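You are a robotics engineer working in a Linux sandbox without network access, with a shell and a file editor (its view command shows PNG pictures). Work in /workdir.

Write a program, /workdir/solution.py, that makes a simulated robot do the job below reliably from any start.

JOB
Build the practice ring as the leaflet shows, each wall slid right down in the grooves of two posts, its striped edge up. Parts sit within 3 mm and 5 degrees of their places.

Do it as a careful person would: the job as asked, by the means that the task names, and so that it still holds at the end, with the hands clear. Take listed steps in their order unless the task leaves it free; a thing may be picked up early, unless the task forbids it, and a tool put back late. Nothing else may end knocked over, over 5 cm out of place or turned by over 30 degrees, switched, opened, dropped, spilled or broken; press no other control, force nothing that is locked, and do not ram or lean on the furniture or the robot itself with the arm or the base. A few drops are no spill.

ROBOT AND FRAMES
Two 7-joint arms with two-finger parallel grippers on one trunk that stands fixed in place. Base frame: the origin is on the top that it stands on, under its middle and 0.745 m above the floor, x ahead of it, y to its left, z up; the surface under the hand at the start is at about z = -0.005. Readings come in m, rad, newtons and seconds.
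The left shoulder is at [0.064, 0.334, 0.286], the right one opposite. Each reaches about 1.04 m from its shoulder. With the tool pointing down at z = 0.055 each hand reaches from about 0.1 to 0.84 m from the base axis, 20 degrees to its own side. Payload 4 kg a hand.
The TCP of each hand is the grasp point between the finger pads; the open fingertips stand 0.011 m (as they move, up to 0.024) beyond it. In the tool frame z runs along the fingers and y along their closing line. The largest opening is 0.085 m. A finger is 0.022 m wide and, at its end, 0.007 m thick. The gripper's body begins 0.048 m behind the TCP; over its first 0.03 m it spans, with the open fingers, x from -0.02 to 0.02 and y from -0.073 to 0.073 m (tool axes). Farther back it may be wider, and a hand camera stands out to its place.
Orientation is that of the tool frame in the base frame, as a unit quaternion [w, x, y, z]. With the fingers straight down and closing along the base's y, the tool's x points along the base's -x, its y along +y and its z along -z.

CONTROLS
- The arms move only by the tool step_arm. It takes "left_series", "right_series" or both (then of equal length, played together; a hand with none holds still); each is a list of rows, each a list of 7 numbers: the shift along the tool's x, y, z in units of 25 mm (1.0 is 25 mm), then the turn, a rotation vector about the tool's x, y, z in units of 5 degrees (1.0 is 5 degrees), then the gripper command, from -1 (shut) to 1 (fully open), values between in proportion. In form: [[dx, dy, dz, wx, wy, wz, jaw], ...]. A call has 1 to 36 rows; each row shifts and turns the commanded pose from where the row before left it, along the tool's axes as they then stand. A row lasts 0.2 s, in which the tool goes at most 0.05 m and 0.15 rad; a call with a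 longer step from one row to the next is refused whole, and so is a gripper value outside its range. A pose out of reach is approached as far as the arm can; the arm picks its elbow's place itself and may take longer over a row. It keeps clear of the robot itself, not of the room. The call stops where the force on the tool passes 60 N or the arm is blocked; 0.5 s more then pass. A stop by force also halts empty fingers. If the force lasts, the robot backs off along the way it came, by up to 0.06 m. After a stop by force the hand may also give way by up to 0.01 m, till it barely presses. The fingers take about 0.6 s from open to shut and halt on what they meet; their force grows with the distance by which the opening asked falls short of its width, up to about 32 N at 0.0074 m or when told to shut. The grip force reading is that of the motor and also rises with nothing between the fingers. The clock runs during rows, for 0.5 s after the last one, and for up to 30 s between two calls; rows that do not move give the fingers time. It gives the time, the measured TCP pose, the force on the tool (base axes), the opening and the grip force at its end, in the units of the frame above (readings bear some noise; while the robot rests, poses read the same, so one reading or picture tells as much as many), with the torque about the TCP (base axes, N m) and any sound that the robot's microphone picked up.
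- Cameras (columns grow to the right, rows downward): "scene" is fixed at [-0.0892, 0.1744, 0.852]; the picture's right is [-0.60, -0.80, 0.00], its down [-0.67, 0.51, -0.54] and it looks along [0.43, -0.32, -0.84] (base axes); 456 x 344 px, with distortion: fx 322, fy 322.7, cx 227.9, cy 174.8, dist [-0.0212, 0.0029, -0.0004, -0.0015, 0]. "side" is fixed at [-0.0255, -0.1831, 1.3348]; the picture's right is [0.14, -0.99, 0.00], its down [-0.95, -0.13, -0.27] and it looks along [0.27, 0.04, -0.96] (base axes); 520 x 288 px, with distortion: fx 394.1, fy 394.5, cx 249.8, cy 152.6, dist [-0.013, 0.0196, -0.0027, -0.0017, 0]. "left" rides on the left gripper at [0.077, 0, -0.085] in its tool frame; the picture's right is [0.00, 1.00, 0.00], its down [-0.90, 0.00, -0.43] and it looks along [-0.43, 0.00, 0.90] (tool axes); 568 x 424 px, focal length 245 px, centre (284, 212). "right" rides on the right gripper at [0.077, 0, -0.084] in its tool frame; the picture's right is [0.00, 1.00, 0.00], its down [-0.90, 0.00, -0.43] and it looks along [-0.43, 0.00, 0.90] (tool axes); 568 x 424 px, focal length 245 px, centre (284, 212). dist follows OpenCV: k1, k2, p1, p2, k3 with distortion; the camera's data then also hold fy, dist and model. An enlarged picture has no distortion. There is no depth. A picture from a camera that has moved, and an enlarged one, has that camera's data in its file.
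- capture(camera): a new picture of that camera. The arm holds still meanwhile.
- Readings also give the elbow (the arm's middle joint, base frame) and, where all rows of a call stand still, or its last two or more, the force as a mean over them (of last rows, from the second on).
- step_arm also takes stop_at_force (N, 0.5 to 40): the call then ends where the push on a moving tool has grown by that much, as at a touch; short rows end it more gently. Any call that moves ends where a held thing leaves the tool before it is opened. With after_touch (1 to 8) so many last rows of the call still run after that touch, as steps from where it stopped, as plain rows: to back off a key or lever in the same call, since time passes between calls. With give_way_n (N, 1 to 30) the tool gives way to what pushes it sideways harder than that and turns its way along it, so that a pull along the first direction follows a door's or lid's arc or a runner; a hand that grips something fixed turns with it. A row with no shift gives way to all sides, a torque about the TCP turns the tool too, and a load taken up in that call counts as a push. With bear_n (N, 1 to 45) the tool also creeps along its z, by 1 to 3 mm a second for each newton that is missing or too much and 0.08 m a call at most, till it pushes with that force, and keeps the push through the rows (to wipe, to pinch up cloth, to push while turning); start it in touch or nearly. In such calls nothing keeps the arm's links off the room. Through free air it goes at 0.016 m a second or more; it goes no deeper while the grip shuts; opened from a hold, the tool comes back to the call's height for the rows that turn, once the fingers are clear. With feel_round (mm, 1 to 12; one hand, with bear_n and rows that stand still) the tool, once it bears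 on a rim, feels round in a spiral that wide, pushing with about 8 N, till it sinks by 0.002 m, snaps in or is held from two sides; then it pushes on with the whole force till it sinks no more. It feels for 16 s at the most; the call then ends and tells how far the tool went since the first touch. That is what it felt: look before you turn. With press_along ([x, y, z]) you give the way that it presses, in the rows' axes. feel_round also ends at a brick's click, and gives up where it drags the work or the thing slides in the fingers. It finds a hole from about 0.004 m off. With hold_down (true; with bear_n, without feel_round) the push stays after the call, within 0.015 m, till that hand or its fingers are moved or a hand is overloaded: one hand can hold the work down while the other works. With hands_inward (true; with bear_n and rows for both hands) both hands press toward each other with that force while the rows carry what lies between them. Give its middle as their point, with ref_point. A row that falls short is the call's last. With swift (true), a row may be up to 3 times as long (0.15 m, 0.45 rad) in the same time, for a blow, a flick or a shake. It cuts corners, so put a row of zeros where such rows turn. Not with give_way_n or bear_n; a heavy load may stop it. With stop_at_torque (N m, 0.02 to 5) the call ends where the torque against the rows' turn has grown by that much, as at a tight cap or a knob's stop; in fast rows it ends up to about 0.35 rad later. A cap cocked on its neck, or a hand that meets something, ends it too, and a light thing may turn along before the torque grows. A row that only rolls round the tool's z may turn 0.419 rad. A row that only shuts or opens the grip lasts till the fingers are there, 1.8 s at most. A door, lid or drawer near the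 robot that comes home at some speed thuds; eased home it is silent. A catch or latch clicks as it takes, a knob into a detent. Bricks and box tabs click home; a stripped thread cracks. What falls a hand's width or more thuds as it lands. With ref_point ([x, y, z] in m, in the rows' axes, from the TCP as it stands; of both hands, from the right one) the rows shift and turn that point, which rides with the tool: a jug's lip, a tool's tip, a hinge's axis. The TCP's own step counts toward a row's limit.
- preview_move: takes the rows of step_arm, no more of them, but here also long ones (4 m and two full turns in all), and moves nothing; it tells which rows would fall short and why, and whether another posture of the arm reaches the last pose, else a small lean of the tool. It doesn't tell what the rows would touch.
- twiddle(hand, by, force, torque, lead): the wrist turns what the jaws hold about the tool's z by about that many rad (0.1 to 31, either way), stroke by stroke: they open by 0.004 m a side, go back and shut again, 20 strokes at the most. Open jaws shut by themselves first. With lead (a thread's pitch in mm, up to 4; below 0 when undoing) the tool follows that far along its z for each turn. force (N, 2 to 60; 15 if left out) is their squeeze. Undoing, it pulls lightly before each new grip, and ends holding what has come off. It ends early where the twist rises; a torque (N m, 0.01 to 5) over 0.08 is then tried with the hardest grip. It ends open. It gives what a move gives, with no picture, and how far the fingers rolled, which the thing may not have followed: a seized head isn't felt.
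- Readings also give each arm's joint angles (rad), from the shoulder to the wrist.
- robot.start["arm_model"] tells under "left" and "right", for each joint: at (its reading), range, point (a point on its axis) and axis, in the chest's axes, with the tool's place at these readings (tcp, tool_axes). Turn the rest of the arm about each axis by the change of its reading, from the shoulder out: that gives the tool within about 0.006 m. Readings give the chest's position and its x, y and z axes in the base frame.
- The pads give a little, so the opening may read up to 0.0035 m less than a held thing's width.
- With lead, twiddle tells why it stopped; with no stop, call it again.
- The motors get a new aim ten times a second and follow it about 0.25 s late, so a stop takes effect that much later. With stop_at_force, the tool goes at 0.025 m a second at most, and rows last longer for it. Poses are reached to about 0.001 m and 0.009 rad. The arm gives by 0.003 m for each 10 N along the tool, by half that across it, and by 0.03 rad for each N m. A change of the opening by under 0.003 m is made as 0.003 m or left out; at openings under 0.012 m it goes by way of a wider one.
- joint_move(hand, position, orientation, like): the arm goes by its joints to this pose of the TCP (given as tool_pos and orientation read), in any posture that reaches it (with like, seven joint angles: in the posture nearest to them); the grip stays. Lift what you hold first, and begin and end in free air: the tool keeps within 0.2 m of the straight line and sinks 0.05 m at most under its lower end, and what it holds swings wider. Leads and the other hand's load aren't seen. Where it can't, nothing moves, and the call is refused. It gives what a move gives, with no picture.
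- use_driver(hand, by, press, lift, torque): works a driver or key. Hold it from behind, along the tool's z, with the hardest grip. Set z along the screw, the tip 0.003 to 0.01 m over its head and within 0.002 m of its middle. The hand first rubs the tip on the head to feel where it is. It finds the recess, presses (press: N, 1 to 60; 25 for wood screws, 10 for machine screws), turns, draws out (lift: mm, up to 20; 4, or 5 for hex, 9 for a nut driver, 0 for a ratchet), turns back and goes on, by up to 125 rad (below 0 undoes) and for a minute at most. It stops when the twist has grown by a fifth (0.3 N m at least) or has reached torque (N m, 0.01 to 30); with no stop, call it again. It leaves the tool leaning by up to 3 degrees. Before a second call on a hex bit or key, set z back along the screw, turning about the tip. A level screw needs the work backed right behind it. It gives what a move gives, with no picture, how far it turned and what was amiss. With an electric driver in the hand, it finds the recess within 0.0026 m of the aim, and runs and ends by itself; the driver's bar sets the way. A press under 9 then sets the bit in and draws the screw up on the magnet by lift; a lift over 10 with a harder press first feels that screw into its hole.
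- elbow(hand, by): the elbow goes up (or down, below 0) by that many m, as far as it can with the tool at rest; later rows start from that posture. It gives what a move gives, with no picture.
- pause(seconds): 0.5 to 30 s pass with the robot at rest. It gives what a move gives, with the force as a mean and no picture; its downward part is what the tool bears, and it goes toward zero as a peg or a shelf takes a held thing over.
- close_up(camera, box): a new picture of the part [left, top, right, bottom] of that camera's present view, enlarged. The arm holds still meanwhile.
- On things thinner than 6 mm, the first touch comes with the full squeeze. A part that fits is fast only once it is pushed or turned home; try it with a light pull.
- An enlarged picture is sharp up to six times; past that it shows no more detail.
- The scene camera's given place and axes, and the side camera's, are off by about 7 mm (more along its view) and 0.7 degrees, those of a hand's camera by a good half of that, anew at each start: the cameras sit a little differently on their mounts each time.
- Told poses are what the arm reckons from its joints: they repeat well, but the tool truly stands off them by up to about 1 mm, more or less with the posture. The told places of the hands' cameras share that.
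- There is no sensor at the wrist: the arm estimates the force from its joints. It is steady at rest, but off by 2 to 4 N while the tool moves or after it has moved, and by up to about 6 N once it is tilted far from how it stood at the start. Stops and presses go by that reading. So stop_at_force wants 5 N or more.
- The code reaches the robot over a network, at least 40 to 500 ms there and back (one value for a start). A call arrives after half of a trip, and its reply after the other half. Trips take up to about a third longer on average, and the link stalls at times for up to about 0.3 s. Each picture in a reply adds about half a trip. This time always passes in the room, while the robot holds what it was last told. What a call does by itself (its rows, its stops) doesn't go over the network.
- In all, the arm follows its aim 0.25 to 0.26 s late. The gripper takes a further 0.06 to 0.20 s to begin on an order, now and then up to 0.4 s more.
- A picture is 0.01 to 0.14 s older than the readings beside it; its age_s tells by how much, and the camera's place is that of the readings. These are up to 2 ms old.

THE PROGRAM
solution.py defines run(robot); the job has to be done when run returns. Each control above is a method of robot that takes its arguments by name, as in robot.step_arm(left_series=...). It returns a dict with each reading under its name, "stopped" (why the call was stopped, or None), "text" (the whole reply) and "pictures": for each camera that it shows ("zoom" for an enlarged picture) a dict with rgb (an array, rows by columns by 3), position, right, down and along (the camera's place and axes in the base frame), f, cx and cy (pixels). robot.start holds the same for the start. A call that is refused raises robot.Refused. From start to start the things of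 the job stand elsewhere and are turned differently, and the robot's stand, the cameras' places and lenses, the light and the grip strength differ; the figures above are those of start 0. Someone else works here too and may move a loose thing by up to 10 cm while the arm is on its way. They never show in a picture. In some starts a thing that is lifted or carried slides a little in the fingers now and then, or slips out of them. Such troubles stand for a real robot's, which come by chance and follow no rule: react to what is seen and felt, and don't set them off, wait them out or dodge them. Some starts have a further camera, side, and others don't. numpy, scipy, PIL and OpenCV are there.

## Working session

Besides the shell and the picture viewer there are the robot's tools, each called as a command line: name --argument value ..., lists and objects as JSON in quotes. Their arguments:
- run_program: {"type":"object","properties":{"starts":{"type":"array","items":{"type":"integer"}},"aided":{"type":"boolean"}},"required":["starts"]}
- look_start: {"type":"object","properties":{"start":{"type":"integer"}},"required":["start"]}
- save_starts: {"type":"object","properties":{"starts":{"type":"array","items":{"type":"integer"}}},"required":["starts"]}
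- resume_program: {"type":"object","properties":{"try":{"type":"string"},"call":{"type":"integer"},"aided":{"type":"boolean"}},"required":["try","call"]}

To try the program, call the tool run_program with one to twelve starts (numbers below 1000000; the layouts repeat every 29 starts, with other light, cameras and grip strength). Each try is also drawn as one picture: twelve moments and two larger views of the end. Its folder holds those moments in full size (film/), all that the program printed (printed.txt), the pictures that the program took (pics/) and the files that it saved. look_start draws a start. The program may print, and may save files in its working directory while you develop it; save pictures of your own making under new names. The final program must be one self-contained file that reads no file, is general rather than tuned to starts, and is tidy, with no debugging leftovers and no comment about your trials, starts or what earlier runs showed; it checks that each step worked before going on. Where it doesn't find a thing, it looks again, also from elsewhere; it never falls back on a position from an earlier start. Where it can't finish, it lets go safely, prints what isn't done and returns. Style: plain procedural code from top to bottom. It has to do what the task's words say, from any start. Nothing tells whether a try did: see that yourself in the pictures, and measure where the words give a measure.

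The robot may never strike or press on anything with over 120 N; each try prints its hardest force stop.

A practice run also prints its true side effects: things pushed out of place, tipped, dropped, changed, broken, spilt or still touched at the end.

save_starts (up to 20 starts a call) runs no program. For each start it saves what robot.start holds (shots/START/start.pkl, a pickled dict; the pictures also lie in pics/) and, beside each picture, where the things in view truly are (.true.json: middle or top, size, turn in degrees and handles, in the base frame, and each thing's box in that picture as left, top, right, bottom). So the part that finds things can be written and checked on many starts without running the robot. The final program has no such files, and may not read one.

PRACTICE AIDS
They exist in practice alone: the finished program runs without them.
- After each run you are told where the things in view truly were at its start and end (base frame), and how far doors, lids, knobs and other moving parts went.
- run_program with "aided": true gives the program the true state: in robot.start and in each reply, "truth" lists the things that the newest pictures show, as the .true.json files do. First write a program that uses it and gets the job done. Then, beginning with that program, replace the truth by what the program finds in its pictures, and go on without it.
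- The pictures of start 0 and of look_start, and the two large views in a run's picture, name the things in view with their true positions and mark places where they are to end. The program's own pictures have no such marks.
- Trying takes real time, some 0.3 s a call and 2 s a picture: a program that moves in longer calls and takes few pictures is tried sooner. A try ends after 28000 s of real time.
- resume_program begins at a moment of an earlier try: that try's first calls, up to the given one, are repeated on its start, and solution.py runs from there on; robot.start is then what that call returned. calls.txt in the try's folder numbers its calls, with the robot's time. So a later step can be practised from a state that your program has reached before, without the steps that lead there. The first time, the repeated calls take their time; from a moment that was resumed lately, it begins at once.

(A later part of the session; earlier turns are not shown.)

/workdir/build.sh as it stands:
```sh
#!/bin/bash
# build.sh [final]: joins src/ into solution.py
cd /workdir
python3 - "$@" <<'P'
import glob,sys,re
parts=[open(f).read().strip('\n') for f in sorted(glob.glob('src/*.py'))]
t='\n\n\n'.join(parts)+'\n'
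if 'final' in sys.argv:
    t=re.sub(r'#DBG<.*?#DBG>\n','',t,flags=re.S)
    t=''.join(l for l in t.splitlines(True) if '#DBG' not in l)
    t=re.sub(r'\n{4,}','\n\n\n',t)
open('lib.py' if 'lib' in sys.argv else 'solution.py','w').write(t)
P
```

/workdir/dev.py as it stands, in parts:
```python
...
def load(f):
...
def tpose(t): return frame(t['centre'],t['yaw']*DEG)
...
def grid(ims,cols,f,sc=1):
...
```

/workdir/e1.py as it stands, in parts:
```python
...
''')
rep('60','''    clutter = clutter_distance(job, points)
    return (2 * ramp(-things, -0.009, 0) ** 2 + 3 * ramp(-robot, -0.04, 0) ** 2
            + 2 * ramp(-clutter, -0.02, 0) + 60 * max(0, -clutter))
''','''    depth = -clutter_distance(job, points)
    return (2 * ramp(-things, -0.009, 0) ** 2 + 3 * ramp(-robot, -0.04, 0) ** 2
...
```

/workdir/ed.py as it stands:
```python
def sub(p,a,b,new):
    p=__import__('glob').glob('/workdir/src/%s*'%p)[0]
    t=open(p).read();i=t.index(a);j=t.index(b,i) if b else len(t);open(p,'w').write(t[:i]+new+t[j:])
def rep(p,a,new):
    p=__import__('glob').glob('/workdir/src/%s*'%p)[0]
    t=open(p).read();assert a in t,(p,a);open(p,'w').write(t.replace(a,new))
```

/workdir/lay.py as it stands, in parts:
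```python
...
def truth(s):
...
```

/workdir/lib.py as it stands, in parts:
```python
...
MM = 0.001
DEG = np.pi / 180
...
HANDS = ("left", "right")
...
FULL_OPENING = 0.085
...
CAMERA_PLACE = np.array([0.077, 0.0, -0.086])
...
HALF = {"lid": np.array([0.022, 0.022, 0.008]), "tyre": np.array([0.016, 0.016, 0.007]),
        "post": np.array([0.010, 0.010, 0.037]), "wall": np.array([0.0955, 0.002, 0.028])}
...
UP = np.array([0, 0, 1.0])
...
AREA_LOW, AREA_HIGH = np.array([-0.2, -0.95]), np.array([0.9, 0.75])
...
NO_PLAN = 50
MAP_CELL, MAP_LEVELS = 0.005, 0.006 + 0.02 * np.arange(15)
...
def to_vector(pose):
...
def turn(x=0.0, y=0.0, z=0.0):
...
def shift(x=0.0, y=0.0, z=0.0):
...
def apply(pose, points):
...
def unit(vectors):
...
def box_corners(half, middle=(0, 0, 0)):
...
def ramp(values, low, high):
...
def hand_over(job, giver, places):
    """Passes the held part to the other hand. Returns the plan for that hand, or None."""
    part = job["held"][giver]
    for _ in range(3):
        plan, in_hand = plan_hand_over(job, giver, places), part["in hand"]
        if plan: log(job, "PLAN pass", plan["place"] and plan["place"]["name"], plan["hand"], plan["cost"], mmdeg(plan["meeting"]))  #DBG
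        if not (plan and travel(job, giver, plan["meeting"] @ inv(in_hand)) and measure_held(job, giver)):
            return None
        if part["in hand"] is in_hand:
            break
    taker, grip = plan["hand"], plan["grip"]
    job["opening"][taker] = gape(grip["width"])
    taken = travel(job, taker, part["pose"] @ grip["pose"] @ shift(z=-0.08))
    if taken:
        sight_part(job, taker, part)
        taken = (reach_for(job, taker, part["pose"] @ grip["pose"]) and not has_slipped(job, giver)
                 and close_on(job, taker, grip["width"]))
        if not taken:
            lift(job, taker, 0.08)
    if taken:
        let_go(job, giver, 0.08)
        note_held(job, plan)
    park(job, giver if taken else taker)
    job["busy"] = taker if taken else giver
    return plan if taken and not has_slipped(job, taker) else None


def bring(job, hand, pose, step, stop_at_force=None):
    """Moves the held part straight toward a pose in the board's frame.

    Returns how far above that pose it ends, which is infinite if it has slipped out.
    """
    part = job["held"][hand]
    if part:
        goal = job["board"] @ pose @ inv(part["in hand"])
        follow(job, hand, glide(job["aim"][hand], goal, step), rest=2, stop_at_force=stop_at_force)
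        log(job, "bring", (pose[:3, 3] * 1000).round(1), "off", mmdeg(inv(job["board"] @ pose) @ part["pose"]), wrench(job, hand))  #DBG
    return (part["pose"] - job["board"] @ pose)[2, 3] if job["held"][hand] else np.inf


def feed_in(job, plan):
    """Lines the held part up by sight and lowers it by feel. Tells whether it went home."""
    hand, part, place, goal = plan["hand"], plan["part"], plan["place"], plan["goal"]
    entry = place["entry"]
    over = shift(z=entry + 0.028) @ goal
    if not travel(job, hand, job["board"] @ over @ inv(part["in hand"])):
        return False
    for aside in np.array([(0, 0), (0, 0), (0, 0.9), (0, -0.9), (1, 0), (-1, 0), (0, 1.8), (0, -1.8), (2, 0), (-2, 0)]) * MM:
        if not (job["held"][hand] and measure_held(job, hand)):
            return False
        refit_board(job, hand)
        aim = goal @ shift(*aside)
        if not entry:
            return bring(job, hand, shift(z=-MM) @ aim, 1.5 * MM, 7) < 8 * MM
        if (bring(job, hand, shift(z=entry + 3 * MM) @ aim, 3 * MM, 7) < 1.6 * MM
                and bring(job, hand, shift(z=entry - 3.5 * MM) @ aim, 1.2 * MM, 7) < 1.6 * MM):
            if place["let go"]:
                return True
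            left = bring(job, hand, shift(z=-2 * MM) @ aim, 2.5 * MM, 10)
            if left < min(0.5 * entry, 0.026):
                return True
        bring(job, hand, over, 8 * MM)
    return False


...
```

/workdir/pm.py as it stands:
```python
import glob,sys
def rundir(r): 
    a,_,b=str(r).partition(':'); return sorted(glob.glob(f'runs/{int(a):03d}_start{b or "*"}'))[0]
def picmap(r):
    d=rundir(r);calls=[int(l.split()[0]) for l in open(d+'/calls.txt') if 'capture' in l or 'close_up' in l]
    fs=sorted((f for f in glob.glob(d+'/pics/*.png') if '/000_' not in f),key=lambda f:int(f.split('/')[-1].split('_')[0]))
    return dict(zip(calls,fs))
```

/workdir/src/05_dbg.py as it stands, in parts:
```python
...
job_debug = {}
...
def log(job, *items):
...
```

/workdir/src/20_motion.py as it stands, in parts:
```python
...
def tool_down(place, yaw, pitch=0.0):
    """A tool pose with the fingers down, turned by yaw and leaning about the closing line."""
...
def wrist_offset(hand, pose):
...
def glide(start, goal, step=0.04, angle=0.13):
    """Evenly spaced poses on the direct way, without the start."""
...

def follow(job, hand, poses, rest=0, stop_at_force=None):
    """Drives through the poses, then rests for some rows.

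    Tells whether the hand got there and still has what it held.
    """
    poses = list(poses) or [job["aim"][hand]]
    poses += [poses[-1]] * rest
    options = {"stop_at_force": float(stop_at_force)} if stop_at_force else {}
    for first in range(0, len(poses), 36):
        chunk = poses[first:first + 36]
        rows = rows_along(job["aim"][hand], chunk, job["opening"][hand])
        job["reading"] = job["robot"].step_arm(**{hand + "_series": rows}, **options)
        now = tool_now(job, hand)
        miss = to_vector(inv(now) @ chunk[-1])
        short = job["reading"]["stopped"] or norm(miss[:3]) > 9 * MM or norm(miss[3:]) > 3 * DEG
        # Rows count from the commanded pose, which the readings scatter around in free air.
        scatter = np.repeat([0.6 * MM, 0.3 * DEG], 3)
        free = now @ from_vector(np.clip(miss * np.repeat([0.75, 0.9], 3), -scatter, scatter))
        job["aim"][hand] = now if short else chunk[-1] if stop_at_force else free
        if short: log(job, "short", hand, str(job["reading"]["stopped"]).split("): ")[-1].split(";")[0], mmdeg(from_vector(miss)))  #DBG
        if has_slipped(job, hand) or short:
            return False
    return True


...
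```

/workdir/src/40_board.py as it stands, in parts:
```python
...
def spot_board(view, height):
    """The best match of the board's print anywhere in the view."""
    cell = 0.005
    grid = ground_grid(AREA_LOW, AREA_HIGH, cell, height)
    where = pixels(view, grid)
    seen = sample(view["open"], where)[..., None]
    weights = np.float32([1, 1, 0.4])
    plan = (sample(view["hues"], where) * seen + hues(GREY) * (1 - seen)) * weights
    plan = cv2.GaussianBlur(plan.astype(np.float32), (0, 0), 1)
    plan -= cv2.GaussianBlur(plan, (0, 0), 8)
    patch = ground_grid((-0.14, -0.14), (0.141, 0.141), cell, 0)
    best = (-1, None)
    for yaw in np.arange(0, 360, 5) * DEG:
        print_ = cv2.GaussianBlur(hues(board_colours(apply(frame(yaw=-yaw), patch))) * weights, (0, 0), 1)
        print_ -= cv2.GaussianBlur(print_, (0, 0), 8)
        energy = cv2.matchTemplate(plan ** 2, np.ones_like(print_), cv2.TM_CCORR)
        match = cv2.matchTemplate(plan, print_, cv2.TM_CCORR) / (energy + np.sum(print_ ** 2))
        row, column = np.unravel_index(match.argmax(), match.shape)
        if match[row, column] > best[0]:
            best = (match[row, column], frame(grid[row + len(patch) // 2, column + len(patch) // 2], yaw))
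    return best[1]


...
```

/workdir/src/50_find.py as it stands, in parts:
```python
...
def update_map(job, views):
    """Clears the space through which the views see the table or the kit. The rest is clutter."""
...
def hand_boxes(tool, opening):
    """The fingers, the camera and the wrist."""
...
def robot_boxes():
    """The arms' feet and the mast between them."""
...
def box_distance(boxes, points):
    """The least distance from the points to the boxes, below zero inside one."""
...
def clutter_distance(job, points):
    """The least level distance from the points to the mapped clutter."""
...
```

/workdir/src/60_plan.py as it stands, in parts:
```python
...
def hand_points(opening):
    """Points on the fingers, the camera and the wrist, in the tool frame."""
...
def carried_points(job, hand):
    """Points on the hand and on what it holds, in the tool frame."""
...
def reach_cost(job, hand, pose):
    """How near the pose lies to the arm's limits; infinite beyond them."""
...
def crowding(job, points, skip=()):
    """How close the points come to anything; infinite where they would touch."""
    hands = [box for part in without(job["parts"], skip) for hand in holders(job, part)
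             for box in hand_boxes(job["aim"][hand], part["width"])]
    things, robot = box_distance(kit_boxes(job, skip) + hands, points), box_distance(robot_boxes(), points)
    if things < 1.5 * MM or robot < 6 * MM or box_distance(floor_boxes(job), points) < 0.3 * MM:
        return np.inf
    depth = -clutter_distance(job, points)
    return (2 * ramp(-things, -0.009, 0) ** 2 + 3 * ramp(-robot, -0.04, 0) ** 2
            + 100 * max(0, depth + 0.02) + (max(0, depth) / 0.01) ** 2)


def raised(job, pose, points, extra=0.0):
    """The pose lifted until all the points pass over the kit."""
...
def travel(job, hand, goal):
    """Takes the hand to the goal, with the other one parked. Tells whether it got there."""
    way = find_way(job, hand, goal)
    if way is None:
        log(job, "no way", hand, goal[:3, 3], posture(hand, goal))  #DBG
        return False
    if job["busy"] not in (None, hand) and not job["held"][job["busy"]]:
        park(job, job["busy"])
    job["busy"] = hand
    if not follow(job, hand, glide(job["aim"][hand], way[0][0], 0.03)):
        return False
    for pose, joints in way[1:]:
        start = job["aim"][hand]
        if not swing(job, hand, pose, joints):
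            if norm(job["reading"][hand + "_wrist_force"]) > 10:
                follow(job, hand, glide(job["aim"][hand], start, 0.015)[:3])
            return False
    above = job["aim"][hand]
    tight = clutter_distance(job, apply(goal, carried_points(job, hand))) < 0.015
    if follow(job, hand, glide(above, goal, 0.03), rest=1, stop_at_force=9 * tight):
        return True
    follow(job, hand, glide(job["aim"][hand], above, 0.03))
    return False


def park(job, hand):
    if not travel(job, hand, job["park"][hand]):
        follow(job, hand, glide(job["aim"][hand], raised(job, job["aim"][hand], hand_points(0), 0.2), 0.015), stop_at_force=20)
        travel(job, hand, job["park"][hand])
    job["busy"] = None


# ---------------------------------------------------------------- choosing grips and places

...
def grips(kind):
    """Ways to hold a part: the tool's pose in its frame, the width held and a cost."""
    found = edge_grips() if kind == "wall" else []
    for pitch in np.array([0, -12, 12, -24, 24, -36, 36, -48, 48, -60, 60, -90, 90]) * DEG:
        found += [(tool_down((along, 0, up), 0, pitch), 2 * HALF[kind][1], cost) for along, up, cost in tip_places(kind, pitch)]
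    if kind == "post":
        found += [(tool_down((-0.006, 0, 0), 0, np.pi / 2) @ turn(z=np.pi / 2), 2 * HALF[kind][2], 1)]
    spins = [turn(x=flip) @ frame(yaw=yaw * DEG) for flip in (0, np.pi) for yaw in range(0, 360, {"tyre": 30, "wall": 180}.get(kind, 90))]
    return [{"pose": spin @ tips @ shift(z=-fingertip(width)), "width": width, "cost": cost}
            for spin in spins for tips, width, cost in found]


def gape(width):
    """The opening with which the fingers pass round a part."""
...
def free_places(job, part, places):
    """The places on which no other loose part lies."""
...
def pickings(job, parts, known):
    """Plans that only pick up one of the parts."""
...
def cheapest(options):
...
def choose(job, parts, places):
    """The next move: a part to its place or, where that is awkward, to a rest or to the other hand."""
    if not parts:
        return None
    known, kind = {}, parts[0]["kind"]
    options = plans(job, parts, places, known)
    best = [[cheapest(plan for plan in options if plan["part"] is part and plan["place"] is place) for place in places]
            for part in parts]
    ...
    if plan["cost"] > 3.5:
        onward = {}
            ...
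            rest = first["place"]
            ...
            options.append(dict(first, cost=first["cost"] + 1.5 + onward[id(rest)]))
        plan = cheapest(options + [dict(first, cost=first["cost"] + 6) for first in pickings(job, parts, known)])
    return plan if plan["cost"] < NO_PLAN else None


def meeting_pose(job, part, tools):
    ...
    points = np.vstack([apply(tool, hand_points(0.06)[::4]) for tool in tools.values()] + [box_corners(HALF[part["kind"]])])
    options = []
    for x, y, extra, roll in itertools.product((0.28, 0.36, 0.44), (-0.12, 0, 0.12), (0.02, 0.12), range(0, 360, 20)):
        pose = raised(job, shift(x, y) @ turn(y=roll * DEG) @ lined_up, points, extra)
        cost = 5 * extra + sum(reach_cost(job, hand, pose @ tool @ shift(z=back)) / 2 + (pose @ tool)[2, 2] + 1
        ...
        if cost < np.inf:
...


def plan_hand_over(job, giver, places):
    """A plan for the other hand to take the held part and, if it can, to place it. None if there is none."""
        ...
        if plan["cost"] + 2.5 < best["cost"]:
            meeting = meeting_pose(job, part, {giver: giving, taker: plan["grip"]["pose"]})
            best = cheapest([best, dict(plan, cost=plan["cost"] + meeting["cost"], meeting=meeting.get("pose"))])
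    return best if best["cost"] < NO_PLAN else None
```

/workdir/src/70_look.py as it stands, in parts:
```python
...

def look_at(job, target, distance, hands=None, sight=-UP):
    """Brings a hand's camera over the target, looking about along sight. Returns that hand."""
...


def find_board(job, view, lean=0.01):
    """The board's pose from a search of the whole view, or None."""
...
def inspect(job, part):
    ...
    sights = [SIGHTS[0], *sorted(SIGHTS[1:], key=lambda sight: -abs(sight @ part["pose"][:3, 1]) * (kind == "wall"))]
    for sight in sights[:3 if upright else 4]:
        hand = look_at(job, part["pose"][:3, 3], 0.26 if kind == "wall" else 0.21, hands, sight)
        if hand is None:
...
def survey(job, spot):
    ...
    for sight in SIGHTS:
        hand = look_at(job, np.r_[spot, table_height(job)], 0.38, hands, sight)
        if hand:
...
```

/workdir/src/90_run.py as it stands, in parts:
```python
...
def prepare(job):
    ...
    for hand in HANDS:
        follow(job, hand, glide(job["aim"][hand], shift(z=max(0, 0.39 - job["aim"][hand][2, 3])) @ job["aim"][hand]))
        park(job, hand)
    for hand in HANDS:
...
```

```bash
cd /workdir; python3 rs.py 16 9; for s in 13 20; do echo; cut -c1-110 runs/016_start$s/log.txt | grep -v "noted" | head -30; done
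```

```text
== 8 The ring is built. | plans 12 calls 510
   166 sight tyre 0.000 [-0 0 0 0 -0 0]
   238 LOST post [0.367 -0.274 0.092]
   346 held 0.810 [-0.57 0.13 -2.48 -0.11 0.33 0.02]
   351 held 0.800 [1.52 -0.03 -0.38 0.05 -0.11 -0.02]
   454 sight wall 0.425 [-0.86 -0.08 -0.03 -0 -0.01 0.01]
   478 misfit the tyre 0.700 [-0.01 0.05 1.98 0.03 -0.03 0]
   484 misfit post 3 0.000 [0 0 0 -0 -0 -0]
   496 misfit the tyre 0.700 [0.02 0.08 1.95 0.01 -0.05 -0]
   503 misfit post 3 0.000 [-0 0 0 0 -0 -0]
== 13 e tyre, post 1, post 2, post 3, post 4, wall 1, wall 2, wall 3, wall 4 | plans 36 calls 525
   1 short left None [-0.27 0.1 -35 0 0.11 0]
   1 no way left [0.333 0.095 0.7] [-0.712 -0.198 0 0.994 -0 1.56 0]
   2 no way left [0.333 0.095 0.7] [-0.712 -0.198 0 0.994 -0 1.56 0]
   30 refused right [0.396 -0.147 0.236] [0.399 0.369 0 1.667 0.129 1.278 -2.558] it found no way there; nothing moved
   31 preview 5 right hand would fall short: row 5 (row 5: the arm would meet the other arm; short by 0.003 m and 0.07 rad; another posture of the arm reaches the last pose)
   31 no way left [0.362 -0.137 0.227] [-0.997 0.648 0 1.2 0 1.294 2.306]
   31 no way left [0.427 -0.069 0.244] [-0.632 0.583 0 1.321 -0.369 1.247 1.657]
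   31 no way left [0.317 -0.103 0.343] [-1.034 0.398 0 1.245 -0 1.411 0]
   31 no way left [0.343 -0.172 0.209] [-0.976 0.775 0 1.03 -0.155 1.421 -1.047]
== 14 The ring is built. | plans 11 calls 515
   311 held 0.920 [0.01 -0.12 -2.29 -0.12 0.31 0.08]
   424 sight wall 0.475 [1.43 0.27 -0.01 0 0 0]
   446 sight wall 0.000 [0 0 -0 -0 0 -0]
   472 misfit the tyre 0.686 [-0.07 -0.34 1.54 0.13 -0.02 -0]
   474 misfit post 1 0.350 [0.03 -0.19 11.76 -0.01 -0 -0.16]
   476 misfit post 2 0.000 [0 0 0 0 -0 0]
   482 misfit wall 1 0.000 [-0 0 0 -0 0 -0]
   488 misfit wall 4 0.964 [0.73 -0 1.89 0 0.38 0]
   490 misfit post 1 0.350 [0.04 -0.2 11.75 -0.01 -0 -0.13]
== 15 Not in place: wall 3 | plans 98 calls 2920
   230 held 0.860 [0.72 0.04 -2.91 -0.08 0.4 0]
   255 LOST post [0.425 0.117 0.133]
   308 held 0.900 [-0.16 -0.05 -13.06 -0.09 -0.09 -0.01]
   330 held 0.970 [0.95 -0.04 -1.1 -0.04 0.77 0.04]
   337 held 0.910 [0.51 -0.05 -1.74 0.13 0.4 -0.03]
   466 PLAN wall None pass right 6.180 [324.6 -255.4 31.33 -0.01 -0.01 28.66] [12 -0 25 180 -0 0]
   477 PLAN pass None left 10.899 [360 0 211.7 42.27 61.84 -86.52]
   500 PLAN pass None right 10.034 [360 0 214.8 59.44 61.75 -76.03]
   540 PLAN wall None pass left 6.190 [290.5 -192.3 30.53 0.24 0.01 -151.4] [-12 0 25 0 180 0]
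== 16 The ring is built. | plans 13 calls 566
   291 PLAN post None right 9.317 [88.99 34.93 34.95 -0.06 -0.03 138.6] [-0 -16 21 -99 99 44]
   444 PLAN wall None pass right 6.120 [391.6 -254.6 36.7 -0.02 -0.03 173] [-12 0 25 0 180 0]
   455 PLAN pass None left 10.783 [360 -120 218.5 42.26 -61.9 86.37]
   478 PLAN pass wall 3 right 9.382 [280 -120 219.9 62.5 -46.74 69.38]
   543 misfit post 1 0.000 [-0 -0 0 0 -0 0]
   559 misfit post 1 0.000 [0 0 0 -0 -0 -0]
== 17 The ring is built. | plans 10 calls 516
   490 misfit the tyre 0.746 [-0.31 0.07 2.1 0.04 -0 0]
   494 misfit post 2 0.000 [0 0 0 -0 0 -0]
   508 misfit the tyre 0.732 [-0.31 0.06 2.13 0.03 -0.01 -0]
== 19 The ring is built. | plans 10 calls 473
   218 held 0.760 [-0.15 -1.18 -1.17 0.65 -0.12 -0.02]
   223 held 0.970 [0.02 -0.1 -1.97 0.44 0.01 0.02]
   441 misfit the tyre 0.687 [-0.35 -0.39 1.78 0.16 -0.08 0]
   449 misfit post 4 0.000 [0 0 0 0 0 -0]
   455 misfit wall 3 0.902 [-0.11 0 1.66 0 0 -0]
   459 misfit the tyre 0.687 [-0.35 -0.38 1.77 0.14 -0.07 0]
   468 misfit post 4 0.350 [0.05 -0.13 12.82 -0 -0 -0.02]
== 20 e tyre, post 1, post 2, post 3, post 4, wall 1, wall 2, wall 3, wall 4 | plans 21 calls 289
   1 short left None [-0.66 -0.1 -31.7 -0 0.11 -0]
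   1 no way left [0.334 0.097 0.7] [-0.706 -0.198 0 0.994 -0 1.56 0]
   2 no way left [0.334 0.097 0.7] [-0.706 -0.198 0 0.994 -0 1.56 0]
   10 no way left [0.306 0.077 0.422] [-0.78 0.032 0 1.464 -0.023 1.561 0.266]
   39 no way left [0.267 -0.094 0.225] [-1.116 0.457 0 1.541 0 1.144 2.312]
   39 no way left [0.34 -0.034 0.242] [-0.683 0.415 0 1.612 -0.383 1.157 1.774]
   39 no way left [0.227 -0.054 0.341] [-1.159 0.195 0 1.535 -0 1.324 0]
   39 no way left [0.244 -0.126 0.207] [-1.092 0.574 0 1.416 -0.161 1.24 -1.008]
   39 no way left [0.21 -0.149 0.235] [-1.348 0.633 0 1.224 0.133 1.449 -2.485]
== 21 The ring is built. | plans 32 calls 1141
   427 PLAN wall None pass right 6.116 [311.3 -118.3 33.22 -0.01 0 9.09] [12 -0 25 180 -0 0]
   438 PLAN pass None left 10.939 [280 0 200.2 27.49 76.58 -96.12]
   466 PLAN pass None right 9.999 [360 0 216.6 59.16 61.89 -75.82]
   475 sight wall 0.541 [-0.53 0.02 0.33 -0 0.01 0.01]
   481 sight wall 0.385 [-1.09 0.39 -0.53 -0.01 0.01 0.06]
   507 PLAN wall None pass right 6.115 [310.1 -118.5 32.47 -0.1 -0.05 -170.8] [-12 0 25 0 180 0]
   517 PLAN pass None left 11.117 [280 0 206.8 65.81 -31.31 63.53]
   541 PLAN pass None right 10.053 [280 0 212.3 69.41 -46.73 62.54]
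   556 sight wall 0.315 [0 0.15 0.2 -0 0.01 0.01]
== 22 The ring is built. | plans 10 calls 522
   269 sight post 0.350 [0.19 -0 -0.37 -0.02 0 -0.01]
   270 held None
   327 held 0.840 [0.15 -0.65 -1.18 0.48 0.18 0.02]
   489 misfit post 2 0.350 [-0.1 -0.05 11.82 -0 0 0.13]
   491 misfit post 3 0.000 [0 0 0 0 0 -0]
   497 misfit wall 2 0.000 [-0 0 0 0 -0 -0]
   503 misfit post 2 0.350 [-0.09 -0.06 11.8 -0 0 0.03]
   511 misfit post 3 0.375 [-0.31 0.4 12.38 -0.04 -0.03 -2.2]
== 23 The ring is built. | plans 10 calls 489
   450 misfit the tyre 0.603 [0.38 0.01 1.59 0.01 0.01 0]
   452 misfit post 1 0.000 [-0 0 0 0 -0 -0]
   454 misfit post 2 0.600 [-0.16 -0.21 11.49 0.01 0.02 0.72]
   460 misfit wall 1 0.275 [0.09 0 0.31 -0 0.25 0]
   468 misfit post 1 0.000 [0 0 0 0 0 0]
   478 misfit post 2 0.500 [-0.36 -0.17 11.25 0.02 0.03 1.2]
== 24 Not in place: post 2, wall 1, wall 2, wall 3, wall 4 | plans 8 calls 872
   166 sight lid 0.000 [0 0 -0 -0 -0 0]
   275 LOST post [0.238 0.101 0.136]
   325 held 0.840 [0.84 -0.08 -1.01 0.08 0.63 -0.06]
   353 held 0.800 [0.11 -0.23 -8.74 5.31 -0.25 -0.04]
   389 sight post 0.325 [0.33 -0 -0.6 -0.08 0 -0.05]
   390 held None
   430 LOST post [0.132 0.194 0.135]

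   1    1.5 short left None [-0.27 0.1 -35 0 0.11 0]
   1    1.5 no way left [0.333 0.095 0.7] [-0.712 -0.198 0 0.994 -0 1.56 0]
   2    2.7 no way left [0.333 0.095 0.7] [-0.712 -0.198 0 0.994 -0 1.56 0]
  30   62.1 refused right [0.396 -0.147 0.236] [0.399 0.369 0 1.667 0.129 1.278 -2.558] it found no way there;
  31   62.1 preview 5 right hand would fall short: row 5 (row 5: the arm would meet the other arm; short by 0.
  31   62.1 calibrated right 4 1.260 [1.06 1.55 -4.66 0.24 -0.28 0.42] [335.4 -132.9 17.08 -0.09 -0.11 -106]
  31   62.1 no way left [0.362 -0.137 0.227] [-0.997 0.648 0 1.2 0 1.294 2.306]
  31   62.1 no way left [0.427 -0.069 0.244] [-0.632 0.583 0 1.321 -0.369 1.247 1.657]
  31   62.1 no way left [0.317 -0.103 0.343] [-1.034 0.398 0 1.245 -0 1.411 0]
  31   62.1 no way left [0.343 -0.172 0.209] [-0.976 0.775 0 1.03 -0.155 1.421 -1.047]
  31   62.1 no way left [0.312 -0.2 0.237] [-1.198 0.865 0 0.77 0.136 1.666 -2.431]
  31   62.1 no way left [0.362 -0.137 0.227] [-0.997 0.648 0 1.2 0 1.294 2.306]
  31   62.1 no way left [0.427 -0.069 0.244] [-0.632 0.583 0 1.321 -0.369 1.247 1.657]
  31   62.1 no way left [0.317 -0.103 0.343] [-1.034 0.398 0 1.245 -0 1.411 0]
  31   62.1 no way left [0.343 -0.172 0.209] [-0.976 0.775 0 1.03 -0.155 1.421 -1.047]
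  31   62.1 no way left [0.312 -0.2 0.237] [-1.198 0.865 0 0.77 0.136 1.666 -2.431]
  36   75.1 inspect lid right 1 1.000 [407.8 97.78 7.26 -0 -0 23.3]
  37   78.2 refused right [0.399 -0.052 0.127] [0.646 0.517 0.021 1.811 0.038 0.806 -1.438] it found no way th
  38   78.2 preview 4 right hand would fall short: row 1, 2, 3, 4 (row 1: the arm would meet the other arm; sh
  39   80.4 refused right [0.399 -0.052 0.127] [0.646 0.517 0.021 1.811 0.038 0.806 -1.438] it found no way th
  40   80.4 preview 4 right hand would fall short: row 1, 2, 3, 4 (row 1: the arm would meet the other arm; sh
  41   82.8 refused right [0.399 -0.052 0.127] [0.646 0.517 0.021 1.811 0.038 0.806 -1.438] it found no way th
  42   82.8 preview 4 right hand would fall short: row 1, 2, 3, 4 (row 1: the arm would meet the other arm; sh
  61  125.1 refused right [0.392 -0.072 0.257] [0.713 0.444 0.001 1.47 -0.071 1.413 0.558] it found no way the
  62  125.1 preview 7 right hand would fall short: row 3, 4, 5, 6, 7 (row 3: the arm would meet the other arm;
  63  127.2 refused right [0.36 -0.063 0.255] [0.79 0.393 0.024 1.559 -0.115 1.36 0.411] it found no way there
  64  127.2 preview 9 right hand would fall short: row 3, 4, 5, 6, 7, 8, 9 (row 3: the arm would meet the othe
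  69  138.1 fallen tyre [0.51, 0.47, 0.46]
  88  177.3 inspect tyre right 3 0.306 [422.7 -83.49 25.47 -18.15 73.03 23.38]
  88  177.3 fallen tyre [0.51, 0.47, 0.46]

   1    1.4 short left None [-0.66 -0.1 -31.7 -0 0.11 -0]
   1    1.4 no way left [0.334 0.097 0.7] [-0.706 -0.198 0 0.994 -0 1.56 0]
   2    2.2 no way left [0.334 0.097 0.7] [-0.706 -0.198 0 0.994 -0 1.56 0]
  10   14.6 no way left [0.306 0.077 0.422] [-0.78 0.032 0 1.464 -0.023 1.561 0.266]
  39   65.3 calibrated right 5 0.984 [0.72 -0.77 -2.79 -0.12 -0.05 0.18] [241.5 -85.97 15.04 -0.04 -0.08 173.3
  39   65.3 no way left [0.267 -0.094 0.225] [-1.116 0.457 0 1.541 0 1.144 2.312]
  39   65.3 no way left [0.34 -0.034 0.242] [-0.683 0.415 0 1.612 -0.383 1.157 1.774]
  39   65.3 no way left [0.227 -0.054 0.341] [-1.159 0.195 0 1.535 -0 1.324 0]
  39   65.3 no way left [0.244 -0.126 0.207] [-1.092 0.574 0 1.416 -0.161 1.24 -1.008]
  39   65.3 no way left [0.21 -0.149 0.235] [-1.348 0.633 0 1.224 0.133 1.449 -2.485]
  39   65.3 no way left [0.267 -0.094 0.225] [-1.116 0.457 0 1.541 0 1.144 2.312]
  39   65.3 no way left [0.34 -0.034 0.242] [-0.683 0.415 0 1.612 -0.383 1.157 1.774]
  39   65.3 no way left [0.227 -0.054 0.341] [-1.159 0.195 0 1.535 -0 1.324 0]
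  39   65.3 no way left [0.244 -0.126 0.207] [-1.092 0.574 0 1.416 -0.161 1.24 -1.008]
  39   65.3 no way left [0.21 -0.149 0.235] [-1.348 0.633 0 1.224 0.133 1.449 -2.485]
  46   89.9 refused right [0.379 0.081 0.123] [0.931 0.635 0 1.605 -0.047 0.822 0.439] it found no way there; 
  51   93.4 inspect lid right 1 1.000 [445.1 118.8 5.27 0 0 -22.24]
  57  102.0 inspect tyre right 1 0.812 [116 136.4 4.37 -0 -0 0]
  62  107.4 inspect post right 1 1.000 [361.5 95.98 34.37 0 -0 29.84]
  67  112.1 inspect post right 1 1.000 [172.5 158.6 34.58 0 -0 25.54]
  72  116.0 inspect post right 1 1.000 [237.2 132.6 34.52 0 -0 21.6]
  89  143.1 refused right [0.294 -0.046 0.263] [0.966 0.296 -0.043 1.669 -0.053 1.325 0.945] it found no way t
  90  143.1 preview 9 right hand would fall short: row 9 (row 9: the arm would meet the other arm; short by 0.
  91  144.0 refused right [0.266 -0.038 0.261] [1.074 0.268 -0.043 1.717 -0.093 1.297 0.802] it found no way t
  93  147.5 refused right [0.241 0.05 0.234] [1.195 0.508 0 1.458 -0.096 1.42 -0.349] it found no way there; n
  94  147.5 preview 11 right hand would fall short: row 2, 3, 4, 5, 6, 7, 8, 9, 10, 11 (row 2: the arm would m
 153  249.5 refused right [0.245 0.056 0.226] [1.04 0.354 0.024 1.705 0.095 1.071 0.654] it found no way there
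 154  249.5 preview 11 right hand would fall short: row 7, 8, 9, 10, 11 (row 7: the arm would meet the other a
 161  262.4 refused right [0.262 0.089 0.257] [1.076 0.316 -0.014 1.663 0.105 1.018 1.257] it found no way the
 162  262.4 preview 11 right hand would fall short: row 9, 10, 11 (row 9: the arm would meet the other arm; sh
```

```bash
cd /workdir && ./build.sh lib; cat > t19.py <<'E'
from dev import *
from pm import *
import pickle
ims=[]
for r in sys.argv[1:]:
    job=pickle.load(open(rundir(r)+'/job.pkl','rb'));update_map(job,[])
    c=lib.job_debug['clutter']
    im=cv2.applyColorMap(c*15,cv2.COLORMAP_JET);im[c==16]=90;im=cv2.resize(im,None,fx=2,fy=2,interpolation=0)
    for t in truth(int(r.split(':')[1])%29): cv2.polylines(im,[cv2.convexHull(((apply(tpose(t),box_corners(np.array(t['size'])/2))[:,:2]-AREA_LOW)/MAP_CELL*2)[:,::-1].round().astype(np.int32))],True,(255,255,255))
    m=((job['board'][:2,3]-AREA_LOW)/MAP_CELL*2).astype(int)
    im=cv2.copyMakeBorder(im,200,200,200,200,0)[m[0]+80:m[0]+380,m[1]:m[1]+400]
    ims.append(im[::-1,::-1])
grid(ims,3,'v/b.png',1.0)
E
python3 t19.py 016:15 016:16 016:21 016:14 016:17 016:23; grep -E "PLAN" runs/016_start15/log.txt | head -14 | cut -c1-60;  awk '$1>=430' runs/016_start24/log.txt | cut -c1-130 | head -24; python3 m.py 016:15 4 0.55 $(grep capture runs/016_start15/calls.txt | awk '{print $1}' | head -12)
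```

```text
 144  221.1 PLAN lid the lid right 0.472 [425.2 208.7 -1.14 
 185  285.7 PLAN tyre the tyre right 0.355 [290.3 204.4 -1.8
 211  327.1 PLAN post post 1 right 0.676 [138.7 192 28.32 -0
 238  373.8 PLAN post post 4 right 0.923 [204 259 28.24 -0 -
 296  479.1 PLAN post post 4 right 0.690 [424 118 45.5 -0 -0
 320  510.2 PLAN post post 2 right 1.594 [76.14 184.7 28.06 
 345  545.5 PLAN post post 3 left 3.034 [148.7 128.8 28.33 -
 377  594.6 PLAN wall wall 1 left 0.312 [290 -192.3 31.55 -0
 405  669.6 PLAN wall wall 4 left 0.321 [307.4 -223.7 32.04 
 434  731.5 PLAN wall wall 2 right 0.351 [341.9 -286.8 30.92
 466  795.2 PLAN wall None pass right 6.180 [324.6 -255.4 31
 477  828.2 PLAN pass None left 10.899 [360 0 211.7 42.27 61
 500  869.4 PLAN pass None right 10.034 [360 0 214.8 59.44 6
 540  941.5 PLAN wall None pass left 6.190 [290.5 -192.3 30.
 430  679.6 short right swing stopped (right hand): the held thing left the tool; the commanded pose is now the measured
 430  679.6 LOST post [0.132 0.194 0.135]
 450  709.7 noted post [75.42 257.1 30.79 0 0 0]
 450  709.7 noted post [54.42 260.1 30.79 0 0 0]
 462  732.7 inspect post right 1 0.289 [73.55 263.2 30.71 0 -0 -13.11]
 467  736.3 inspect post right 1 0.039 [50.5 265.9 30.81 -0 0 8.49]
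 467  736.3 fallen post [0.84]
 467  736.3 noted post [46.54 269.9 4.42 -123.3 9.01 114]
 482  748.1 inspect post right 3 0.964 [47.03 269.6 3.65 -120.3 14.1 120.4]
 487  751.8 inspect post right 4 0.963 [47.03 269.6 3.64 -120.3 14.13 120.5]
 679 1101.2 fallen post [0.43, 0.42]
 679 1101.2 noted post [322.8 801.3 15.42 -98.14 -95.4 -46.8]
 699 1134.4 inspect post left 3 0.182 [328.2 805.7 14.98 -111.2 -87.99 -37.62]
 699 1134.4 fallen post [0.43, 0.42]
 699 1134.4 noted post [323.8 815.8 3.96 -131.3 0.29 -0.09]
 721 1174.3 inspect post left 3 0.182 [328.8 813.8 6.42 -134 0.33 -2.33]
 831 1373.1 fallen post [0.47, 0.46]
 831 1373.1 noted post [355.4 818.8 1.41 126.1 -3.08 126.3]
 850 1404.6 inspect post left 3 0.138 [355 820.3 0.1 -125.5 17.81 -114.4]
 850 1404.6 fallen post [0.47, 0.46]
 850 1404.6 noted post [326.8 817.9 1.42 -124.6 -5.06 -124.4]
 872 1444.8 inspect post left 3 0.138 [325.7 818.5 2.45 -114.9 10.96 -122.8]
```

View /workdir/v/b.png

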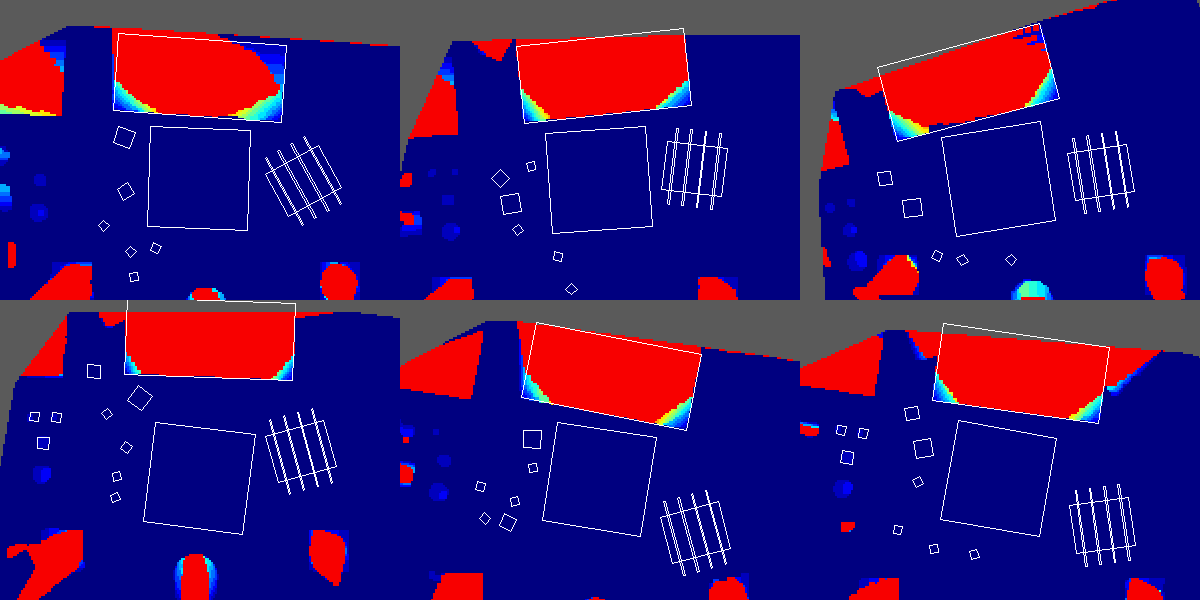

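View /workdir/v/a.png

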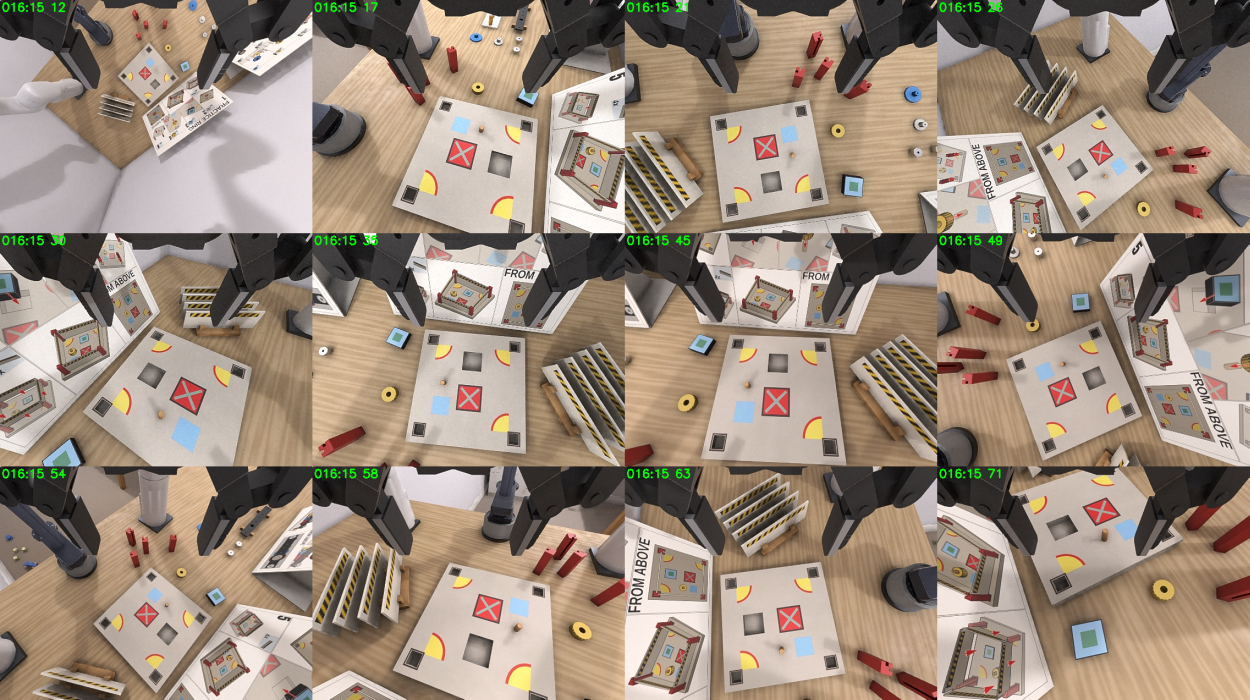

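```bash
cd /workdir && python3 m.py 016:24 4 0.5 $(awk '$1>=468 && $1<=488 && ($4=="capture"||$4=="close_up"){print $1}' runs/016_start24/calls.txt) d
```

```text
(no output)
```

View /workdir/v/a.png

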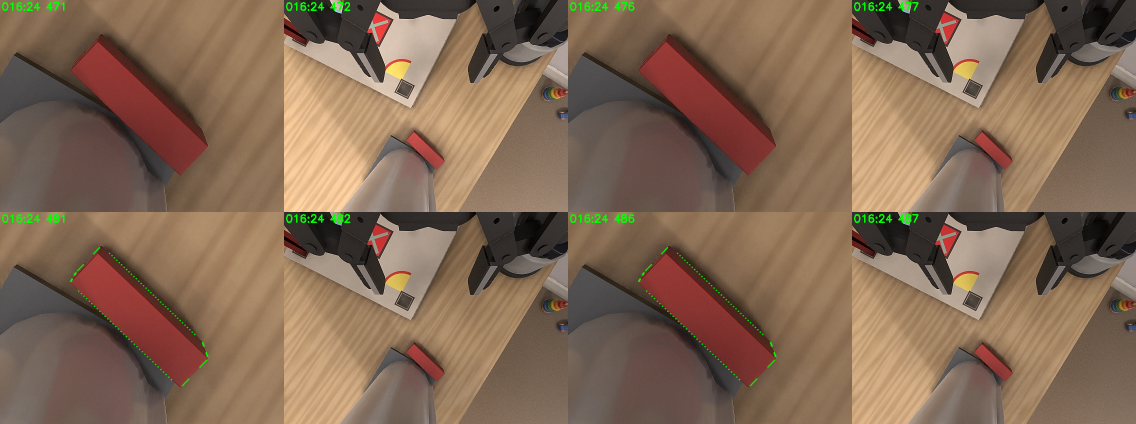

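```bash
cd /workdir && cat > e2.py <<'E'
from ed import *
rep('60','''    depth = -clutter_distance(job, points)
    return (2 * ramp(-things, -0.009, 0) ** 2 + 3 * ramp(-robot, -0.04, 0) ** 2
            + 100 * max(0, depth + 0.02) + (max(0, depth) / 0.01) ** 2)
''','''    clutter = clutter_distance(job, points)
    return (2 * ramp(-things, -0.009, 0) ** 2 + 3 * ramp(-robot, -0.04, 0) ** 2
            + 2 * ramp(-clutter, -0.02, 0) + 60 * max(0, -clutter))
''')
sub('60','def park(job, hand):','# ---------------------------------------------------------------- choosing grips','''def rise(job, hand):
    """Takes the hand high over the table, drawing it in where the arm is stretched."""
    high = raised(job, job["aim"][hand], carried_points(job, hand), 0.27)
    wrist = wrist_offset(hand, high)
    excess = max(0, norm(wrist[:2]) - np.sqrt(max(0.7 ** 2 - wrist[2] ** 2, 0.04)))
    follow(job, hand, glide(job["aim"][hand], shift(*-excess * unit(wrist[:2])) @ high, 0.015), stop_at_force=20)


def park(job, hand):
    if not travel(job, hand, job["park"][hand]):
        rise(job, hand)
        travel(job, hand, job["park"][hand])
    job["busy"] = None


''')
rep('90','''        follow(job, hand, glide(job["aim"][hand], shift(z=max(0, 0.39 - job["aim"][hand][2, 3])) @ job["aim"][hand]))
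''','''        rise(job, hand)
''')
rep('60','''    if follow(job, hand, glide(above, goal, 0.03), rest=1, stop_at_force=9 * tight):''','''    if follow(job, hand, glide(above, goal, 0.03), rest=1, **({"stop_at_force": 9} if tight else {})):''')
rep('20','def follow(job, hand, poses, rest=0, stop_at_force=None):','def follow(job, hand, poses, rest=0, **by_feel):')
rep('20','''    options = {"stop_at_force": float(stop_at_force)} if stop_at_force else {}
''','')
rep('20','**options)','**by_feel)')
rep('20','if stop_at_force else free','if by_feel else free')
rep('80','def bring(job, hand, pose, step, stop_at_force=None):','def bring(job, hand, pose, step, **by_feel):')
rep('80','rest=2, stop_at_force=stop_at_force)','rest=2, **by_feel)')
rep('80','1.5 * MM, 7)','1.5 * MM, stop_at_force=7)')
rep('80','3 * MM, 7)','3 * MM, stop_at_force=7)')
rep('80','1.2 * MM, 7)','1.2 * MM, stop_at_force=7)')
rep('80','2.5 * MM, 10)','2.5 * MM, stop_at_force=10)')
# end-to-end grips at a slant
rep('60','''        found += [(tool_down((-0.006, 0, 0), 0, np.pi / 2) @ turn(z=np.pi / 2), 2 * HALF[kind][2], 1)]
''','''        for lean, up in ((0, -0.006), (-15, -0.005), (15, -0.005), (-30, -0.003), (30, -0.003), (-45, -0.001), (45, -0.001)):
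            found.append((turn(x=np.pi / 2) @ tool_down((0, 0, up), 0, lean * DEG), 2 * HALF[kind][2], 1))
''')
# hand-overs only where they are known to help
rep('60','''        plan = cheapest(options + [dict(first, cost=first["cost"] + 6) for first in pickings(job, parts, known)])
''','''        plan = cheapest(options)
    if plan["cost"] > 12:
        for first in sorted(pickings(job, parts, known), key=lambda first: first["cost"])[:6]:
            onward = plan_hand_over(job, first["hand"], first["part"], first["grip"], places)
            plan = cheapest([plan, dict(first, cost=first["cost"] + 3 + onward["cost"])])
''')
sub('60','def plan_hand_over','''    options = []
    for grip in grips(part["kind"]):
        if grip["width"] ==''','''def plan_hand_over(job, giver, part, held_by, places):
    """A plan for the other hand to take the part from the giver's grip and, if it can, to place it."""
    taker, known, free = HANDS[giver == "left"], {}, free_places(job, part, places)
    boxes = hand_boxes(held_by["pose"], held_by["width"]) + hand_boxes(held_by["pose"], gape(held_by["width"]))
''')
rep('60','{giver: giving, taker','{giver: held_by["pose"], taker')
rep('60','''    return best if best["cost"] < NO_PLAN else None''','''    return best''')
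rep('80','''        plan, in_hand = plan_hand_over(job, giver, places), part["in hand"]
        if plan: log(''','''        in_hand = part["in hand"]
        plan = plan_hand_over(job, giver, part, {"pose": inv(in_hand), "width": part["width"]}, places)
        if plan["cost"] < NO_PLAN: log(''')
rep('80','''        if not (plan and travel(''','''        if not (plan["cost"] < NO_PLAN and travel(''')
# views that differ
sub('70','def look_at(','def find_board','''def look_at(job, target, distance, hands=None, sight=-UP, earlier=()):
    """Brings a hand's camera over the target, looking about along sight and not as the earlier
    views did. Returns that hand."""
    options, used = [], [unit(target - view["pose"][:3, 3]) for view in earlier]
    points = hand_points(FULL_OPENING)[::3]
    for hand, yaw, pitch, slant, further in itertools.product(sorted(hands or job["calibrated"]), range(0, 360, 30),
                                                              (-35, -15, 5, 25, 45), (-0.42, -0.05), (0, 0.1, 0.2)):
        pose = tool_down((0, 0, 0), yaw * DEG, pitch * DEG)
        line = pose[:3, :3] @ unit([slant, 0, 1])
        pose = raised(job, shift(*target - (distance + further) * line - apply(pose, CAMERA_PLACE)) @ pose, points)
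        cost = reach_cost(job, hand, pose) + 3 * norm(line - sight) + 0.4 * abs(pitch * DEG) + 10 * further
        cost += sum(5 * ramp(-norm(line - other), -0.35, 0) for other in used)
        if cost < 8 and box_distance(robot_boxes(), np.linspace(target, apply(pose, CAMERA_PLACE), 12)[1:]) > 0:
            cost += 4 * crowding(job, apply(pose, points))
            cost += 0.1 * norm(to_vector(inv(job["aim"][hand]) @ pose)[3:]) if hand == job["busy"] else 1
            options.append((cost, hand, pose))
    for cost, hand, pose in sorted(options, key=lambda option: option[0])[:6]:
        job["opening"][hand] = FULL_OPENING
        if cost < 8 and travel(job, hand, pose):
            return hand
    return None


''')
rep('70','''0.26 if kind == "wall" else 0.21, hands, sight)''','''0.26 if kind == "wall" else 0.21, hands, sight, views)''')
rep('70','''0.38, hands, sight)''','''0.38, hands, sight, views)''')
rep('70','''    for sight in sights[:3 if upright else 4]:
        hand =''','''    fitted = None
    for sight in sights[:3 if upright else 4]:
        hand =''')
E
python3 e2.py; sed -n '/^def inspect(job/,/^def parts_of/p' src/70*
```

```text
def inspect(job, part):
    """Measures a resting part from close by. Tells whether it is there and is what it seemed."""
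    kind, views, wide, hands = part["kind"], [], [], None
    upright = stands_upright(part)
    sights = [SIGHTS[0], *sorted(SIGHTS[1:], key=lambda sight: -abs(sight @ part["pose"][:3, 1]) * (kind == "wall"))]
    fitted = None
    for sight in sights[:3 if upright else 4]:
        hand = look_at(job, part["pose"][:3, 3], 0.26 if kind == "wall" else 0.21, hands, sight, views)
        if hand is None:
            continue
        hands = [hand]
        views.append(zoom_on(job, hand, part, 20))
        wide.append(look(job, hand))
        update_map(job, wide[-1:])
        if not upright and len(views) < 3:
            continue
        if kind == "wall":
            guesses = [part["pose"] @ shift(x=along * MM) for along in (0, -9, 9, -18, 18, -27, 27)]
        else:
            guesses = [part["pose"] @ frame(yaw=yaw * DEG) for yaw in range(0, 90, 18)]
        if kind == "lid" and not upright:
            guesses = [settle(kind, views, guess) for guess in guesses]
        slack = resting_slack(part["pose"]) if upright else np.repeat([5 * MM, 0.2], 3)
        pose, share = max((fit_part(views, kind, guess, 6 * MM, slack) for guess in guesses), key=lambda fit: fit[1])
        log(job, "inspect", kind, hand, len(views), share, mmdeg(pose))  #DBG
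        pose = settle(kind, views, pose) if share > (0.75 if len(views) == 1 else 0.6) else None
        if pose is not None:
            part.update(pose=pose, measured=True, real=True)
            if kind == "wall":
                note_slot(job, pose)
            update_map(job, wide)
            return True
        if share < 0.35:
            break
    return False


def parts_of(job, kind):
```

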